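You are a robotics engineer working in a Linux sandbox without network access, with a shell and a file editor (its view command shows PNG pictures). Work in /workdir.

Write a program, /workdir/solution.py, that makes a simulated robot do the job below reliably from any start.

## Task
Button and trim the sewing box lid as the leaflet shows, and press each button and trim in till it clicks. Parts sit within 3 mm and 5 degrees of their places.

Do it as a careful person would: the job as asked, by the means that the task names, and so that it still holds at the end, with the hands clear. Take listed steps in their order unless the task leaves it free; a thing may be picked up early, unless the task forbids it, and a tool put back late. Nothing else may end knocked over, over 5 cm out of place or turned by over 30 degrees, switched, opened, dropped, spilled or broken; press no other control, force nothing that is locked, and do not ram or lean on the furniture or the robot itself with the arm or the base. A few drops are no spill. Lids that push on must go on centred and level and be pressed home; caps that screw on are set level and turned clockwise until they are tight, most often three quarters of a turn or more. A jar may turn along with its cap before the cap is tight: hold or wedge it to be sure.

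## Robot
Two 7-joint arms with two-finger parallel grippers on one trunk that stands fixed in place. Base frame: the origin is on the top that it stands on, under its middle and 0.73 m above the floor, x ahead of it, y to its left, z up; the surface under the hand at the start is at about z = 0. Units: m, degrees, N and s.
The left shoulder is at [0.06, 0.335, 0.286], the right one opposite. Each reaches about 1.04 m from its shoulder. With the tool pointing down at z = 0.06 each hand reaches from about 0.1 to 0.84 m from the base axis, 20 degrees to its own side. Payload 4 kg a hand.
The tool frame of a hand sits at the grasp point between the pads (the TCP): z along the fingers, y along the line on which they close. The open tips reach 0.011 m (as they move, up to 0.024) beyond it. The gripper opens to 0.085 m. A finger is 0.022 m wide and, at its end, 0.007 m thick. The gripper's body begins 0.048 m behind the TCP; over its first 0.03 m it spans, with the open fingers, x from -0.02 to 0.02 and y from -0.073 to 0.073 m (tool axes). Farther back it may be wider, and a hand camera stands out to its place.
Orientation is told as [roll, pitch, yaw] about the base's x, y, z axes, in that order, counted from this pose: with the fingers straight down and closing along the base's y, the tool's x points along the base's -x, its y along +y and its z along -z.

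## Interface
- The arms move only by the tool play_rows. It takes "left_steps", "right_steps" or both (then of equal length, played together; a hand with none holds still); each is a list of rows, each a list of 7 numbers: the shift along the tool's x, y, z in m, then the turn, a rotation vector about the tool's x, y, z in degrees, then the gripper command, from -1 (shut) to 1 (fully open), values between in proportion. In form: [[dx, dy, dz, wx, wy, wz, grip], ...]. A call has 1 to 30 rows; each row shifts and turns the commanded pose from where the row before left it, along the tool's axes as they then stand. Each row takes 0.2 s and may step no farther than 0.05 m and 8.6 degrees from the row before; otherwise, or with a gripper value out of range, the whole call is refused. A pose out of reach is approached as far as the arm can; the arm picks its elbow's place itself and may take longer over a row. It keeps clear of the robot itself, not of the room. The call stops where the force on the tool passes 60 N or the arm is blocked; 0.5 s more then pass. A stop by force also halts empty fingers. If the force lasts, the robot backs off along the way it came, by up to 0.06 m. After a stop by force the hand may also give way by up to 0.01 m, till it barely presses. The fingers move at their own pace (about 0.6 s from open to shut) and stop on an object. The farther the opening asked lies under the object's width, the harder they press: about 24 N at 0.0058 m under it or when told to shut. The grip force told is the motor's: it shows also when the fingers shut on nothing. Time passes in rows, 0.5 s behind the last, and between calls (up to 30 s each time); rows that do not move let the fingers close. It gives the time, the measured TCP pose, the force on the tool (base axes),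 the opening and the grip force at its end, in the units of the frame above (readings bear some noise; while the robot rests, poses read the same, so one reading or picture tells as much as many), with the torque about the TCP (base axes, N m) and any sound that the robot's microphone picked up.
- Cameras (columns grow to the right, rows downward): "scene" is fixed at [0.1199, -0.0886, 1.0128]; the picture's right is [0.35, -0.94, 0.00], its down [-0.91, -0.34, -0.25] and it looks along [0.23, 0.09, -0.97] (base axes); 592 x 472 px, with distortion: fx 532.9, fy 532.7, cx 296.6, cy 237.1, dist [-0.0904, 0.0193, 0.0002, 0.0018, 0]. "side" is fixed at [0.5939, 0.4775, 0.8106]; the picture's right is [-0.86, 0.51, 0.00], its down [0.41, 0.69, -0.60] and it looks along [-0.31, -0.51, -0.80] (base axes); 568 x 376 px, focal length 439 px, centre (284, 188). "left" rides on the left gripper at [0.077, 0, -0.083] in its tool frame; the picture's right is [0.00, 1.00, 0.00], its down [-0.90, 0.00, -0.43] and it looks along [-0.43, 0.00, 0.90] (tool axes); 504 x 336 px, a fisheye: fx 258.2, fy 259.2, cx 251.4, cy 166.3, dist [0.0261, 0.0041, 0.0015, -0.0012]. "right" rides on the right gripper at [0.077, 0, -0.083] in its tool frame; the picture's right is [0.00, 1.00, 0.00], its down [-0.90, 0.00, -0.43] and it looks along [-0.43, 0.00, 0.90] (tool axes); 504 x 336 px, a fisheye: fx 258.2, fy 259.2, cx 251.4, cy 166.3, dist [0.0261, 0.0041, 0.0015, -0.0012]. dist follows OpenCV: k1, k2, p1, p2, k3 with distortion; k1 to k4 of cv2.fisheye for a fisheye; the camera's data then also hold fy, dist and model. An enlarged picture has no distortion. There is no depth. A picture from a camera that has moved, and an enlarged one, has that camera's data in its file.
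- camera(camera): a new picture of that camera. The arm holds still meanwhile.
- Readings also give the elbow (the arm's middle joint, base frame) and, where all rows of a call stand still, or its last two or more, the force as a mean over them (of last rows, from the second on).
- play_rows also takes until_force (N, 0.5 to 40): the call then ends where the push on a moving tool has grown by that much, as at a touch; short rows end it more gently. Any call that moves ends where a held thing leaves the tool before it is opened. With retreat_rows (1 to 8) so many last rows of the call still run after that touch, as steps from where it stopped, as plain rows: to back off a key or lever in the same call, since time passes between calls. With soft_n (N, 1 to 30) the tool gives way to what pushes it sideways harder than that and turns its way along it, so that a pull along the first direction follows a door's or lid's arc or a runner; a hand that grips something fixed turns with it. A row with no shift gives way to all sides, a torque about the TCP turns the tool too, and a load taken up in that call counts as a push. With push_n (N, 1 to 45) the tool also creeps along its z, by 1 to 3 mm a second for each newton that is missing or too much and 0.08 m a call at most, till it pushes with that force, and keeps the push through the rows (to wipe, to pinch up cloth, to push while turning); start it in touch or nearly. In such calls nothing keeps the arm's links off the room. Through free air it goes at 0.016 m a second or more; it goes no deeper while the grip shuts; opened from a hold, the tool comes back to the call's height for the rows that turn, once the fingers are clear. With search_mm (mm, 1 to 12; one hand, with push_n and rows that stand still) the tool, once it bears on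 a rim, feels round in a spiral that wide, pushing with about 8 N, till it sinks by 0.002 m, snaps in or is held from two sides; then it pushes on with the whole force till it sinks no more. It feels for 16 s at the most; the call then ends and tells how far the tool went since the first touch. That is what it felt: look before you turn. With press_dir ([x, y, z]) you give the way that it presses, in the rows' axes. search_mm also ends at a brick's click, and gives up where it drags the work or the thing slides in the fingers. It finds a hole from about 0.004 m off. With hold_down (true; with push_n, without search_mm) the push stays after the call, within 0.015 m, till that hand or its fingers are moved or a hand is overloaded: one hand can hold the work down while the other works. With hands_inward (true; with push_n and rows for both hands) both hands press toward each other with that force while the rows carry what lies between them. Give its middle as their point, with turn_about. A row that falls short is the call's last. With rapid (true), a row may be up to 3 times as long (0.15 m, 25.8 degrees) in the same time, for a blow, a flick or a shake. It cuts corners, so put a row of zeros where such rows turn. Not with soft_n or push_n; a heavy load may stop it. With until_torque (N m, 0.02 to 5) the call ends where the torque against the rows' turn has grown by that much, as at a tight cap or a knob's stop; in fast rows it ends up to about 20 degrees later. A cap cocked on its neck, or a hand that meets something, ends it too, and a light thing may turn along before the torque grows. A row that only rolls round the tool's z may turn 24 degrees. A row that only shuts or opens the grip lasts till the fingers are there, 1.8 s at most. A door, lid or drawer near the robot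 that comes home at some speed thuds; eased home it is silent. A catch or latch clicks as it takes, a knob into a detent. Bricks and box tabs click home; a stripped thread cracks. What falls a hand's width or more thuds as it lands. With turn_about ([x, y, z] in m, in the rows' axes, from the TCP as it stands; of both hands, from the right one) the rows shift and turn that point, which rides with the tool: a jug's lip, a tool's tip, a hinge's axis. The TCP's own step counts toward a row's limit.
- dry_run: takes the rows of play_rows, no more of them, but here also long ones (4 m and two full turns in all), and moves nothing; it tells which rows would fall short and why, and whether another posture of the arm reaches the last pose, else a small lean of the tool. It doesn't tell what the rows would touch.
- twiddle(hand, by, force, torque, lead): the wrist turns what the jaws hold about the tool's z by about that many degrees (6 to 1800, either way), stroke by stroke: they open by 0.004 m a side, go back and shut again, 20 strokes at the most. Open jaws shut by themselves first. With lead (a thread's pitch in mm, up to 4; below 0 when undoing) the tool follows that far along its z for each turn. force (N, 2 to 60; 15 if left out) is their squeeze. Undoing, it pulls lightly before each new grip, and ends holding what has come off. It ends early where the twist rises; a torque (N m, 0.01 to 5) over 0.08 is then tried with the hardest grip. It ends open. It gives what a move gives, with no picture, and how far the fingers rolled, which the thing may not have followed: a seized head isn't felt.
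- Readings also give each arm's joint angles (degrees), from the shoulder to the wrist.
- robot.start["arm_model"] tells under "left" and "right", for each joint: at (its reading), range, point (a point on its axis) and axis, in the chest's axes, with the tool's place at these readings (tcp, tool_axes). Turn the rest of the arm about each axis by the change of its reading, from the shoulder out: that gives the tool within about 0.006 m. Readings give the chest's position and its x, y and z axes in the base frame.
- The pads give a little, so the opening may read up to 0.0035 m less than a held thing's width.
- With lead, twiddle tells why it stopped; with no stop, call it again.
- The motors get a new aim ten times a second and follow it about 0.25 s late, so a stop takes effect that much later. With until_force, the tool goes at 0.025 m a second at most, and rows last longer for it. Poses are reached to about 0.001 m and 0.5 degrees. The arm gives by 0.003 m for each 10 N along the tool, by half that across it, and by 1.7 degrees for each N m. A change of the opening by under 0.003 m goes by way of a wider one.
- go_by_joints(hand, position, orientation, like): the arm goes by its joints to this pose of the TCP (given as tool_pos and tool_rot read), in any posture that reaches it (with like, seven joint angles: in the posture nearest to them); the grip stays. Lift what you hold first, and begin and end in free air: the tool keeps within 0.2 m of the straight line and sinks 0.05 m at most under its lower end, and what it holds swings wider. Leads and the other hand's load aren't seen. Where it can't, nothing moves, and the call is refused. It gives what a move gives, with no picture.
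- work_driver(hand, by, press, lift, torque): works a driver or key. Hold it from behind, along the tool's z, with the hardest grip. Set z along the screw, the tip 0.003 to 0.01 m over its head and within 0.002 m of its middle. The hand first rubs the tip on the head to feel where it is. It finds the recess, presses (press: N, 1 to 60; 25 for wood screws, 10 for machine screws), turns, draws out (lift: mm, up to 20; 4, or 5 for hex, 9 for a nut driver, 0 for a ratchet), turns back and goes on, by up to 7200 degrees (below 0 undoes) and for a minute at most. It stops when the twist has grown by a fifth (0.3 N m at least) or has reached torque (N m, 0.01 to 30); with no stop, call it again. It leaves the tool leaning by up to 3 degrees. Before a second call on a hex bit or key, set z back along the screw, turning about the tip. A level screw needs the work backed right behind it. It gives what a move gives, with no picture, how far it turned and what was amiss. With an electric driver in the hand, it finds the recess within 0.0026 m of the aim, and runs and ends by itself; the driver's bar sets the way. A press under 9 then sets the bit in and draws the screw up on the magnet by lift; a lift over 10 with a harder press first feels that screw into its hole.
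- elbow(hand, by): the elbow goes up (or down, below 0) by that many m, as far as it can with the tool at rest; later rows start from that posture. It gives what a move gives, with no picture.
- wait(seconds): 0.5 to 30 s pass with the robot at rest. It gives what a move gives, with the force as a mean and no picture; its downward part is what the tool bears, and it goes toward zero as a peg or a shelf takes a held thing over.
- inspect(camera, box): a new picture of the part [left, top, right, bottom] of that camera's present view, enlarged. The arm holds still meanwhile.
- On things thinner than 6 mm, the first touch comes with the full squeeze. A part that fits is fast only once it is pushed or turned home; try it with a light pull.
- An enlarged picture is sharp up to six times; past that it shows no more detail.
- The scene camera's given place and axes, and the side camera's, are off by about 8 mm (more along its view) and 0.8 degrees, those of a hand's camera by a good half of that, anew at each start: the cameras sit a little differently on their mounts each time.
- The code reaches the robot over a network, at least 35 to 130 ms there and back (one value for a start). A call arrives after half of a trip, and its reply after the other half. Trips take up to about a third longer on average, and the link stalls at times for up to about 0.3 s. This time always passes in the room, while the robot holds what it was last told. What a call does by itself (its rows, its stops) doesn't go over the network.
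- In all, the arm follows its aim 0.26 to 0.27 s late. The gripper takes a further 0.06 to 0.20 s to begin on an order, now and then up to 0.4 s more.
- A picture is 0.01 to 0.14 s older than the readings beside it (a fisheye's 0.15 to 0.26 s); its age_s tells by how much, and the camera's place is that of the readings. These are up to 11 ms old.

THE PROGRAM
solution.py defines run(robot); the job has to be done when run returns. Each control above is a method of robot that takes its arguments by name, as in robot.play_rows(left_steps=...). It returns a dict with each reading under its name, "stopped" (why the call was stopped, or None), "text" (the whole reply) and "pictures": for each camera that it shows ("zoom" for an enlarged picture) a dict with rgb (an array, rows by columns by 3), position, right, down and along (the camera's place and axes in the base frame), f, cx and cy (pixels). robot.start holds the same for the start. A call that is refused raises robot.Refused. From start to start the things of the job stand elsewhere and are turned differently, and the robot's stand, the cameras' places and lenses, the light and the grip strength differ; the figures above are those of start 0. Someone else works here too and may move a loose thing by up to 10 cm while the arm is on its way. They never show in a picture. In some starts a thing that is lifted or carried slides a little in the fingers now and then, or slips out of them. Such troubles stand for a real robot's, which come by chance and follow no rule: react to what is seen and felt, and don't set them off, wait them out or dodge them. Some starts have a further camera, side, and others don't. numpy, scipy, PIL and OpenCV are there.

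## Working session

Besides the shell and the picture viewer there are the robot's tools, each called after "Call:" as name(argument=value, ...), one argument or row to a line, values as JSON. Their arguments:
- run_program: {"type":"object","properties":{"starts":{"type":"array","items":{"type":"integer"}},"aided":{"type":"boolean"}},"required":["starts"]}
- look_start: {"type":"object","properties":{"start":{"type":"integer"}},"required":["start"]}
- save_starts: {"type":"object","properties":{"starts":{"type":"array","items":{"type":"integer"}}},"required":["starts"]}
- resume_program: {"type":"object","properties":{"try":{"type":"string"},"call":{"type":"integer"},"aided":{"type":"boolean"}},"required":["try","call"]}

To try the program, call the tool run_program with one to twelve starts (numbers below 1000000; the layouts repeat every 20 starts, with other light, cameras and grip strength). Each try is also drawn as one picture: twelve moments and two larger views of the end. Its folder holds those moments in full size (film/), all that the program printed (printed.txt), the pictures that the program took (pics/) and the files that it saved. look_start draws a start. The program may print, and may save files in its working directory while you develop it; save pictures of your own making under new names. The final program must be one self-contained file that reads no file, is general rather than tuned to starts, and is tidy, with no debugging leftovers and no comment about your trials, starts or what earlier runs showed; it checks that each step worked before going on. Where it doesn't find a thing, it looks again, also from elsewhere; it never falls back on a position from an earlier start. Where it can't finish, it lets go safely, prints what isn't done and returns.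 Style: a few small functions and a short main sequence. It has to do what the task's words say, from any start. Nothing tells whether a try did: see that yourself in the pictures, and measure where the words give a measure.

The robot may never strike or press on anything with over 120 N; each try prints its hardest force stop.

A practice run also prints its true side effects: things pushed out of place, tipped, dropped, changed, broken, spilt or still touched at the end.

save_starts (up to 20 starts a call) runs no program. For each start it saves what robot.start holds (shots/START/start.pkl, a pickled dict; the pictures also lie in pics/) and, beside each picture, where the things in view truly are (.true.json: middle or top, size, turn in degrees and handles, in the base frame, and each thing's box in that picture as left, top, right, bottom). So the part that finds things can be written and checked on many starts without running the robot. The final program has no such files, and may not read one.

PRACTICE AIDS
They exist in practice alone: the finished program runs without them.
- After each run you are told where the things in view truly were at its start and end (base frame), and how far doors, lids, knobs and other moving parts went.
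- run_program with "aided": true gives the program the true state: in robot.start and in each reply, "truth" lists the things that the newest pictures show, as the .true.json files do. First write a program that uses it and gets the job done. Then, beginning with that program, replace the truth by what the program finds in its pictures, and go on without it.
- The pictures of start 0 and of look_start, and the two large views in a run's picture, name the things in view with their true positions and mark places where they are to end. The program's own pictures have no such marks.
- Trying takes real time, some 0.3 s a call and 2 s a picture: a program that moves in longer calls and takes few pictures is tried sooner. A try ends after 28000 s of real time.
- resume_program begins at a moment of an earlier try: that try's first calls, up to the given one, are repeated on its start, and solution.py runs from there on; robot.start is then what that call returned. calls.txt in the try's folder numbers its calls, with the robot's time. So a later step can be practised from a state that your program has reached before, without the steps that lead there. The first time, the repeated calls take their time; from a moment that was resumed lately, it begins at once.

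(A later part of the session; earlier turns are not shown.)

```bash
cd /workdir; ls; ls src dev runs
```

```text
dev
pics
runs
shots
solution.py
src
start0
dev:
a.png
b.png
ba.py
e1.py
e2.py
e3.py
e4.py
e5.py
lib0.py
m0.png
m12.png
m16.png
m4.png
m8.png
meas.py
mont.py
montage.py
rec.py
truth.py

runs:
002_start0
003_start0
004_start0
005_start0
006_start4
007_start0
007_start1
007_start5
007_start7
008_start23
008_start28
008_start29
008_start30
008_start32
008_start33
008_start34
008_start36
008_start38
008_start39

src:
a_geometry.py
c_picture.py
f_arm.py
```

```bash
cd /workdir; cat src/a_geometry.py src/c_picture.py src/f_arm.py
```

```text
"""Buttons and trims the sewing box lid in the leaflet's order.

Poses are 4 x 4 matrices in the base frame. A part's frame sits in the middle
of its underside, with z along its pins and, for a trim, x along its length.
"""
import itertools
from dataclasses import dataclass

import cv2
import numpy as np
from numpy.linalg import inv, norm
from scipy import ndimage
from scipy.optimize import least_squares
from scipy.spatial import ConvexHull
from scipy.spatial.transform import Rotation

MM = 0.001
X, Y, Z = np.eye(3)
DOWN = np.diag([-1.0, 1.0, -1.0, 1.0])


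class Setback(Exception):
    """A step did not work; the job goes on from a fresh look."""


# ---------------------------------------------------------------- geometry

def unit(v):
    return v / np.maximum(norm(v, axis=-1, keepdims=True), 1e-12)


def angle(a, b):
    return np.degrees(np.arccos(np.clip(unit(a) @ unit(b), -1, 1)))


def shift(v):
    pose = np.eye(4)
    pose[:len(v), 3] = v
    return pose


def turn(degrees):
    """The rotation by a rotation vector in degrees."""
    pose = np.eye(4)
    pose[:3, :3] = cv2.Rodrigues(np.radians(degrees))[0]
    return pose


def swing(a, b):
    """The shortest rotation that takes direction a to b."""
    return turn(unit(np.cross(a, b)) * angle(a, b))


def rotvec(pose):
    return Rotation.from_matrix(pose[:3, :3]).as_rotvec(degrees=True)


def flat(x, y, yaw):
    return shift([x, y]) @ turn(Z * yaw)


def apply(pose, points):
    return points @ pose[:3, :3].T + pose[:3, 3]


def heading(degrees):
    return turn(Z * degrees)[:3, 0]


def grid(xs, ys, zs):
    """All combinations of coordinates given in mm, as points in m."""
    return np.array(list(itertools.product(xs, ys, zs)), float) * MM


def rings(profile, count):
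    """Points on circles about z, each given as (radius, z) in mm."""
    around = np.linspace(0, 2 * np.pi, count, endpoint=False)
    return np.array([(r * np.cos(a), r * np.sin(a), z) for r, z in profile for a in around]) * MM


def solid(points):
    return np.unique(ConvexHull(points).equations.round(6), axis=0)


def clearance(points, solids):
    """How far the nearest of the points keeps from the convex solids."""
    return min((points @ s[:, :3].T + s[:, 3]).max(1).min() for s in solids)


# ---------------------------------------------------------------- cameras

class Picture:
    """A picture and the pose of its camera, corrected by the mount's error."""

    def __init__(self, data, correction=np.eye(4)):
        self.rgb = data["rgb"]
        self.told = shift(data["position"])
        self.told[:3, :3] = np.column_stack([data["right"], data["down"], data["along"]])
        self.pose = self.told @ correction
        self.focal = np.array([data["f"], data.get("fy", data["f"])])
        self.centre = np.array([data["cx"], data["cy"]]) - 0.5
        self.model, self.dist = data.get("model"), data.get("dist")

    @property
    def eye(self):
        return self.pose[:3, 3]

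    def project(self, points):
        q = (points - self.eye) @ self.pose[:3, :3]
        xy = q[..., :2] / np.maximum(q[..., 2:], 1e-3)
        r = np.maximum(norm(xy, axis=-1, keepdims=True), 1e-9)
        if self.model:
            t = np.arctan(r) if self.model == "fisheye" else r
            xy = xy * t / r * (1 + self.dist[0] * t ** 2 + self.dist[1] * t ** 4)
        return xy * self.focal + self.centre

    def rays(self, pixels):
        """Viewing directions of the pixels of an enlarged picture."""
        xy = (pixels - self.centre) / self.focal
        return unit(xy @ self.pose[:3, :2].T + self.pose[:3, 2])

    def at_height(self, points, z):
        """Where the lines of sight through the points meet the level z."""
        sight = points - self.eye
        return self.eye + sight * (z - self.eye[2]) / sight[..., 2:]

    def sample(self, image, points):
        """The image at a 2-D array of points; zero outside the picture."""
        return cv2.remap(image, self.project(points).astype(np.float32), None, cv2.INTER_LINEAR)


class Camera:
    def __init__(self, robot, name):
        self.robot, self.name = robot, name
        self.lens = Picture(robot.camera(camera=name)["pictures"][name])
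        self.correction = np.eye(4)

    def zoom(self, point, radius):
        """An enlarged picture of what lies within radius of the point."""
        sight = point - self.lens.eye
        rim = apply(shift(point) @ swing(Z, sight + 1e-6 * X), rings([(radius / MM, 0)], 16))
        pixels = np.clip(self.lens.project(rim), 0, self.lens.rgb.shape[1::-1])
        if np.ptp(pixels, axis=0).min() < 12:
            raise Setback(f"the {self.name} camera does not see that place")
        box = [int(v) for v in (*pixels.min(0), *pixels.max(0))]
        return Picture(self.robot.inspect(camera=self.name, box=box)["pictures"]["zoom"], self.correction)


# ---------------------------------------------------------------- arms

SHOULDER = np.array([0.06, 0.335, 0.286])
UPPER_ARM, FOREARM, WRIST = 0.4208, 0.3143, 0.3095
FULL_OPENING = 85 * MM
TIP = 24 * MM  # how far the fingertips reach beyond the TCP
CRUISE = 0.33  # a height at which the hand clears the leaflets
HAND_BODY = np.vstack([
    grid([-20, 0, 20], [-68, -45, 45, 68], [-55, -76]),
    grid([-55, -40], [-16, 0, 16], [-78, -98, -117]),
    grid([66], [-16, 16], [-90]), grid([89], [-16, 0, 16], [-80]), grid([99], [-16, 0, 16], [-102]),
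    grid([50, 80], [-45, 0, 45], [-138, -160]),
    rings([(39, z) for z in range(-98, -220, -30)] + [(48, z) for z in range(-240, -350, -35)], 12)])
TRUNK = [solid(rings([(50, 0), (50, 60)], 12)),
         solid(grid([-120, 80], [-29, 29], [82, 108])),
         solid(np.vstack([grid([-20, 20], [-20, 20], [60]), grid([-140, -80], [-20, 20], [700])])),
         *(solid(rings([(55, 0), (55, 340)], 12) + SHOULDER * [1, side, 0]) for side in (1, -1))]


def finger_points(opening):
    half = opening / MM / 2
    one = np.vstack([grid(np.linspace(-11, 11, 5), [half, half + 7], [24, 20]),
                     grid([-11, 0, 11], [half, half + 7], [14, 7, 0, -7]),
                     grid([-8, 0, 8], [half + 13], [17, 5, -7]),
                     grid([-17, 0, 17], [half, half + 15, half + 31], [-16, -30])])
    return np.vstack([one, one * [1, -1, 1]])


class Arm:
    """One arm with its gripper and camera."""

    def __init__(self, robot, name, obstacles):
        self.robot, self.name, self.obstacles = robot, name, obstacles
        self.mirror = np.diag([1.0, 1.0 if name == "left" else -1.0, 1.0, 1.0])
        self.opening = FULL_OPENING
        self.load = np.empty((0, 3))
        self.sounds = ""
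        self.rest()
        self.camera = Camera(robot, name)
        self.mount = inv(self.pose) @ self.camera.lens.told

    def read(self, reply):
        name = self.name
        self.pose = shift(reply[f"{name}_tool_pos"])
        self.pose[:3, :3] = Rotation.from_euler("xyz", reply[f"{name}_tool_rot"], degrees=True).as_matrix()
        self.pose = self.pose @ DOWN
        self.joints = np.array(reply[f"{name}_joint angles"])
        self.force = np.array(reply[f"{name}_ft_force"])
        self.width = reply[f"{name}_gripper_width"]
        self.sounds += str(reply.get("heard", ""))
        return reply["stopped"]

    def rest(self):
        self.read(self.robot.wait(seconds=0.5))

    def posture(self, pose):
        """Joint angles for the pose with the elbow up, or None if out of reach."""
        pose = self.mirror @ pose @ self.mirror
        wrist = apply(pose, -WRIST * Z) - SHOULDER
        span = norm(wrist)
        if not 0.27 < span < 0.715:
            return None
        azimuth = np.degrees(np.arctan2(wrist[1], wrist[0]))
        lift = np.degrees(np.arccos((UPPER_ARM ** 2 + span ** 2 - FOREARM ** 2) / (2 * UPPER_ARM * span)))
        bend = np.degrees(np.arccos((span ** 2 - UPPER_ARM ** 2 - FOREARM ** 2) / (2 * UPPER_ARM * FOREARM)))
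        lean = angle(wrist, Z) - lift
        hand = (turn(Z * azimuth) @ turn(Y * (lean + bend))).T @ pose
        roll = (np.degrees(np.arctan2(hand[1, 2], hand[0, 2])) + 180) % 360 - 180
        if abs(roll) > 125:
            roll -= 180 * np.sign(roll)
        hand = turn(-Z * roll) @ hand
        pitch = np.degrees(np.arctan2(hand[0, 2], hand[2, 2]))
        spin = np.degrees(np.arctan2(-hand[1, 0], -hand[1, 1]))
        if abs(azimuth) > 110 or abs(pitch) > 110 or abs(spin) > 165:
            return None
        return np.array([-azimuth, lean, 0, bend, roll, pitch, spin])

    def pose_at(self, joints):
        a, b, c, d, e, f, g = joints
        chain = (shift(SHOULDER) @ turn(-Z * a) @ turn(Y * b) @ turn(Z * c) @ shift(UPPER_ARM * Z) @ turn(Y * d)
                 @ turn(Z * e) @ shift(FOREARM * Z) @ turn(Y * f) @ turn(Z * (g - 180)) @ shift(WRIST * Z))
        return self.mirror @ chain @ self.mirror

    def effort(self, pose):
        """Degrees that the busiest joint turns on the way to the pose."""
        joints = self.posture(pose)
        return np.inf if joints is None else np.abs(joints - self.joints).max()

    def room(self, pose):
        """Free space round the hand and its load, above all that lies on the table."""
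        points = apply(pose, np.vstack([HAND_BODY, finger_points(self.width), self.load]))
        return min(clearance(points, self.obstacles), points[:, 2].min() - 45 * MM)

    def is_clear(self, start, goal):
        ends = min(self.room(self.pose_at(start)), self.room(self.pose_at(goal)), 25 * MM)
        return all(self.room(self.pose_at(q)) > ends - 4 * MM for q in np.linspace(start, goal, 25))

    def by_joints(self, pose):
        joints = self.posture(pose)
        if joints is None:
            raise Setback("out of reach")
        angles = Rotation.from_matrix((pose @ DOWN)[:3, :3]).as_euler("xyz", degrees=True)
        try:
            stopped = self.read(self.robot.go_by_joints(
                hand=self.name, position=pose[:3, 3].tolist(), orientation=angles.tolist(), like=joints.tolist()))
        except self.robot.Refused as refusal:
            stopped = str(refusal)
        if stopped:
            raise Setback(stopped)

    def travel(self, pose):
        """Goes to the pose through free air, by way of higher places if need be."""
        def detours(end):
            inward = X * (np.clip(end[0, 3], 0.22, 0.42) - end[0, 3])
            steps = (0.05 * Z, 0.05 * Z + inward, (CRUISE - end[2, 3]) * Z)
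            return [[]] + [[shift(step) @ end] for step in steps]

        routes = [a + b + [pose] for a in detours(self.pose) for b in detours(pose)]
        for route in sorted(routes, key=len):
            postures = [self.joints] + [self.posture(p) for p in route]
            if all(q is not None for q in postures) and all(map(self.is_clear, postures, postures[1:])):
                for stop in route:
                    self.by_joints(stop)
                return
        raise Setback("no free way")

    def park(self):
        joints = np.array([-40, 5, 0, 100, 0, 75, np.clip(self.joints[6], -60, 60)])
        if np.abs(joints - self.joints).max() > 20:
            self.travel(self.pose_at(joints))

    def play(self, steps, **options):
        grip = float(np.clip(2 * self.opening / FULL_OPENING - 1, -1, 1))
        rows = [[*map(float, step), grip] for step in steps]
        return self.read(self.robot.play_rows(**{f"{self.name}_steps": rows}, **options))

    def line(self, pose, step=20 * MM, **options):
        """Moves straight to the pose; returns why it stopped early, if it did."""
        change = inv(self.pose) @ pose
        way, spin = change[:3, 3], rotvec(change)
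        count = int(min(max(norm(way) / step, norm(spin) / 6), 27)) + 1
        steps = [[*apply(turn(-spin * i / count), way / count), *(spin / count)] for i in range(count)]
        return self.play(steps + [[0] * 6] * 2, **options)

    def settle(self, pose, **options):
        """Moves straight to the pose and corrects what the arm misses."""
        for _ in range(4):
            stopped = self.line(pose, **options)
            if stopped or norm((self.pose - pose)[:3, 3]) < 0.7 * MM:
                return stopped
        return None

    def jaws(self, opening):
        self.opening = opening
        self.play([[0] * 6])

    def zoom(self, point, radius):
        self.camera.lens.pose = self.pose @ self.mount @ self.camera.correction
        return self.camera.zoom(point, radius)

    def viewpoints(self, point, radius, direction, distance, yaws=range(0, 360, 15)):
        """Poses, as upright as can be, from which the camera sees the point past the fingers."""
        spread = min(np.degrees(np.arctan(radius / distance)), 23)
        for yaw in yaws:
            upright = turn(Z * yaw) @ DOWN
            x, y, z = sight = apply(upright.T, -direction)
            ahead = np.clip(np.degrees(np.arctan2(-x, z)), spread - 10.5, 35.5 - spread)
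            aside = np.clip(np.degrees(np.arcsin(y)), spread - 40, 40 - spread)
            attitude = upright @ swing(apply(turn(-Y * ahead) @ turn(-X * aside), Z), sight)
            pose = shift(point + direction * distance) @ attitude @ shift(-self.mount[:3, 3])
            if self.posture(pose) is not None and self.room(pose) > 25 * MM:
                yield pose

    def look(self, point, radius, direction=Z, distances=(0.3, 0.36, 0.42), **options):
        """A picture of the point from the given direction, or None if the arm can't get there."""
        for distance in distances:
            for pose in sorted(self.viewpoints(point, radius, direction, distance, **options), key=self.effort)[:3]:
                try:
                    self.travel(pose)
                except Setback:
                    continue
                self.rest()
                return self.zoom(point, radius)
        return None


def slant(azimuth, degrees):
    """The direction that leans by so many degrees from straight up toward the azimuth."""
    return unit(Z + heading(azimuth) * np.tan(np.radians(degrees)))
```

```bash
cd /workdir; cat dev/rec.py dev/e5.py dev/mont.py dev/truth.py dev/ba.py
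```

```text
# ---- development recorder
import pickle, time, sys
LOG=[]
class Rec:
    def __init__(s,r): s._r=r; s.start=r.start; s.Refused=r.Refused; s.tag=''; s.truth=r.start.get('truth'); s.last=r.start; s.n=0
    def __getattr__(s,name):
        def f(**k):
            s.n+=1
            try: out=getattr(s._r,name)(**k)
            except s.Refused as e:
                print('   REFUSED',s.n,name,str(e)[:150]); raise
            if 'time_s' in out: s.last=out
            if out.get('truth'): s.truth=out['truth']
            for key,p in (out.get('pictures') or {}).items():
                fr=sys._getframe(1); stack=[]
                while fr and len(stack)<7: stack.append(fr.f_code.co_name); fr=fr.f_back
                d=dict(p); d['png']=cv2.imencode('.png',d.pop('rgb'))[1]
                d.update(cam=k['camera'],tag=s.tag,call=s.n,stack=stack,truth=out.get('truth'),state={a:b for a,b in s.last.items() if a not in('pictures','truth','text','arm_model')}); LOG.append(d)
            return out
        return f
def run(robot):
    r=Rec(robot)
    try: main(r)
    finally: pickle.dump(LOG,open('log.pkl','wb'))
def main(r):
    T={}
    def learn():
        for t in r.truth or []:
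            if 'centre' in t: T[(t['name'],tuple(np.round(t['centre'][:2],2)))]=t
    learn()
    def all_(n): return [t for t in T.values() if n in t['name']]
    lid=np.array(all_('box lid')[0]['centre']); lid[2]=0.027
    obs=list(TRUNK)+[solid(np.vstack([grid([525,725],[-500,900],[0]),grid([675],[-500,900],[267])]))]
    L,R=Arm(r,'left',obs),Arm(r,'right',obs)
    for a in (L,R):
        a.line(shift([0,0,max(0,0.33-a.pose[2,3])])@a.pose,0.03); a.park()
    sc=Camera(r,'scene'); learn(); r.tag='scene'
    for x in (0.2,0.48):
        for y in (0.3,0.0,-0.3):
            sc.zoom(np.array([x,lid[1]+y,0.02]),0.2); learn()
    for a,sg in ((R,-1),(L,1)):
        r.tag='cal'
        for az,deg,d,yaw in ((0,0,0.36,0),(90,18,0.27,0),(200,18,0.33,90),(270,18,0.27,180),(90,15,0.36,180)):
            p=a.look(lid,0.16,slant(az*sg,deg),(d,d+0.05),yaws=[sg*yaw,sg*yaw+15,sg*yaw-15]); learn()
            if p is None: print('no cal view',a.name,az)
        if a is R:
            ts=all_('nailhead'); odd=[t for t in ts if t['centre'][2]<0.016]
            for t in odd[:2]+[t for t in ts if t not in odd][-1:]:
                c=np.array(t['centre']); az=t['yaw']+(90 if 'long' in t['name'] else 0); rad=max(t['size'])/2+0.02
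                r.tag=('trim',t)
                for dr in (Z,slant(az,30),slant(az+180,30)):
                    if a.look(c,rad if dr is not Z else 0.145,dr,(0.32,0.38,0.44)) is None: print('no trim view',c,dr)
            R.park()
    bs=all_('covered'); odd=[t for t in bs if t['tilt'] or t['centre'][2]>0.015]
    cream=sorted([t for t in bs if 'cream' in t['name'] and t not in odd],key=lambda t:abs(t['centre'][0]-0.37))
    yel=sorted([t for t in bs if 'yellow' in t['name'] and t not in odd],key=lambda t:abs(t['centre'][0]-0.37))
    for t in odd+cream+yel[:1]:
        c=np.array(t['centre']); a,o=(L,R) if norm(c[:2]-SHOULDER[:2])>0.29 else (R,L)
        o.park(); r.tag=('wide',t)
        if a.look(c,0.13,Z) is None: print('no wide',c); continue
        r.tag=('btn',t); a.zoom(c,0.035); n=0
        for az in (180,300,60,240,120):
            if a.look(c,0.035,slant(az,32),(0.24,0.3,0.38)) is None: print('no view',c,az)
            else: n+=1
            if n==3: break
    print('time',r.last['time_s'],time.process_time())
import sys, cv2, numpy as np
def mont(files,out,cols=2,h=None,label=False):
    ims=[cv2.imread(f) if isinstance(f,str) else f for f in files]
    if h: ims=[cv2.resize(i,(int(i.shape[1]*h/i.shape[0]),h),interpolation=cv2.INTER_AREA if h<i.shape[0] else cv2.INTER_CUBIC) for i in ims]
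    H=max(i.shape[0] for i in ims);W=max(i.shape[1] for i in ims)
    rows=(len(ims)+cols-1)//cols
    M=np.zeros((rows*H,cols*W,3),np.uint8)
    for k,i in enumerate(ims):
        M[k//cols*H:k//cols*H+i.shape[0],k%cols*W:k%cols*W+i.shape[1]]=i
        if label and isinstance(files[k],str): cv2.putText(M,files[k].split('/')[-1][:-4],(k%cols*W+3,k//cols*H+14),0,0.5,(0,0,255),1)
    cv2.imwrite(out,M)
if __name__=='__main__':
    mont(sys.argv[4:],sys.argv[1],int(sys.argv[2]),int(sys.argv[3]),True)
import json,glob
def things(s, base='shots'):
    out={}
    for f in glob.glob(f'/workdir/{base}/{s}/pics/000_*.true.json'):
        for t in json.load(open(f))['things']:
            out[(t['name'],tuple(t.get('centre',t.get('top',[0]))))]=t
    return [out[k] for k in sorted(out)]
if __name__=='__main__':
    ab={'cream covered button':'C','yellow covered button':'Y','long nailhead trim':'L','short nailhead trim':'S','tufted sewing box lid':'lid','trim rest':'rest','button block':'block','tufted lid leaflet':'leaf'}
    for s in range(20):
        print('--',s)
        T=things(s)
        for grp in (('lid','rest','block','leaf'),('C','Y'),('L','S')):
            print('  ','; '.join(f"{ab[t['name']]} {int(t['centre'][0]*1000)},{int(t['centre'][1]*1000)},{int(t['centre'][2]*1000)}"+(f" y{t['yaw']:.0f}" if grp[0]!='C' else '')+(f" T{t['tilt']}" if t['tilt'] else '') for t in T if ab.get(t['name']) in grp))
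        o=[t for t in T if t['name'] not in ab]
        if o: print(o)
import sys; sys.path.insert(0,'dev')
from lib0 import *
from scipy import ndimage as ni
from scipy.optimize import least_squares
L=pickle.load(open('runs/004_start0/log.pkl','rb'))
def hit(pic,u,z):
    d=np.column_stack([(u[:,0]-pic['cx'])/pic['f'],(u[:,1]-pic['cy'])/pic['f'],np.ones(len(u))])@axes(pic).T
    return pic['position']+d*((z-pic['position'][2])/d[:,2])[:,None]
V=[p for p in L if p['tag']=='lid' and 'model' not in p]
c=np.array([0.335,-0.07,0]);Rl=Rot.from_euler('z',87,degrees=True).as_matrix()
E=np.array([(x,y,0.028) for x in(-.07,0,.07) for y in(-.042,.042)]+[(-.035,0,.028),(.035,0,.028)]+[(x,y,.026) for x in(-.092,.092) for y in(-.082,.082)]+[(x,y,.026) for x in(-.117,.117) for y in(-.05,.05)])
obs=[]
for i,p in enumerate(V):
    im=p['rgb'].astype(float); t=(im[...,1]-im[...,0])/(im[...,1]+im[...,0]+10)
    m=t>0.1
    lab,n=ni.label(m); big=lab==np.argmax(np.bincount(lab.ravel())[1:])+1
    h=ni.binary_fill_holes(big)&~big; lab,n=ni.label(h)
    u=np.array([ni.center_of_mass(lab==k)[::-1] for k in range(1,n+1) if (lab==k).sum()>100])
    pr=project(p,E@Rl.T+c); off=u.mean(0)-pr[:8].mean(0)
    for k in range(8):
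        j=np.argmin(np.linalg.norm(u-pr[k]-off,axis=1)); obs.append((i,k,u[j]))
    g=ni.gaussian_filter(im[...,0],1.5)
    for k in range(8,16):
        x,y=np.round(pr[k]+off).astype(int); w=g[y-9:y+10,x-9:x+10]
        dy,dx=np.unravel_index(np.argmin(w),w.shape); x+=dx-9;y+=dy-9
        w=im[y-8:y+9,x-8:x+9,0]; bg=np.median(np.r_[w[0],w[-1],w[:,0],w[:,-1]]); 
        mm=w<0.62*bg
        if mm.sum()<12 or mm[0].any() or mm[-1].any() or mm[:,0].any() or mm[:,-1].any(): continue
        obs.append((i,k,np.array(ni.center_of_mass(mm)[::-1])+[x-8,y-8]))

def corr(p,m):
    A=axes(p); d=dict(p); B=A@Rot.from_rotvec(m[3:6]).as_matrix()
    d.update(position=p['position']+A@m[:3],right=B[:,0],down=B[:,1],along=B[:,2],f=p['f']*(1+m[6]),cx=p['cx']-.5,cy=p['cy']-.5); return d
for ff in (0,1):
  def res(x):
    P=x[14:].reshape(16,3); x=x.copy(); x[6]*=ff;x[13]*=ff
    W=[corr(p,x[:7] if p['cam']=='left' else x[7:14]) for p in V]
    return np.concatenate([(project(W[i],P[k])[0]-u)*(1 if k<8 else .3) for i,k,u in obs])
  r=least_squares(res,np.r_[np.zeros(14),(E@Rl.T+c).ravel()],x_scale=0.001)
  x=r.x; print('rms',r.fun.std()); 
  for m in (x[:7],x[7:14]): print(m[:3]*1000,np.degrees(m[3:6]),m[6])
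  P=x[14:].reshape(16,3); cc=P[:8].mean(0); a=np.arctan2(*(P[4]+P[5]-P[0]-P[1])[1::-1]); print(cc,np.degrees(a))
  print((((P-[cc[0],cc[1],0])@Rot.from_euler('z',a).as_matrix())*1000).round(1).T)
  rr=r.fun.reshape(-1,2); ii=np.array([o[0] for o in obs]); print([rr[ii==i].mean(0).round(2) for i in range(len(V))])
for p in V:
    st=p['state'];h=p['cam'];r=st[h+'_tool_rot'];R=ori(r[2],r[1],r[0]); print(h,R.T@(p['position']-st[h+'_tool_pos']),R.T@p['along'],R.T@p['right'])
print(V[0]['truth'][0])
```

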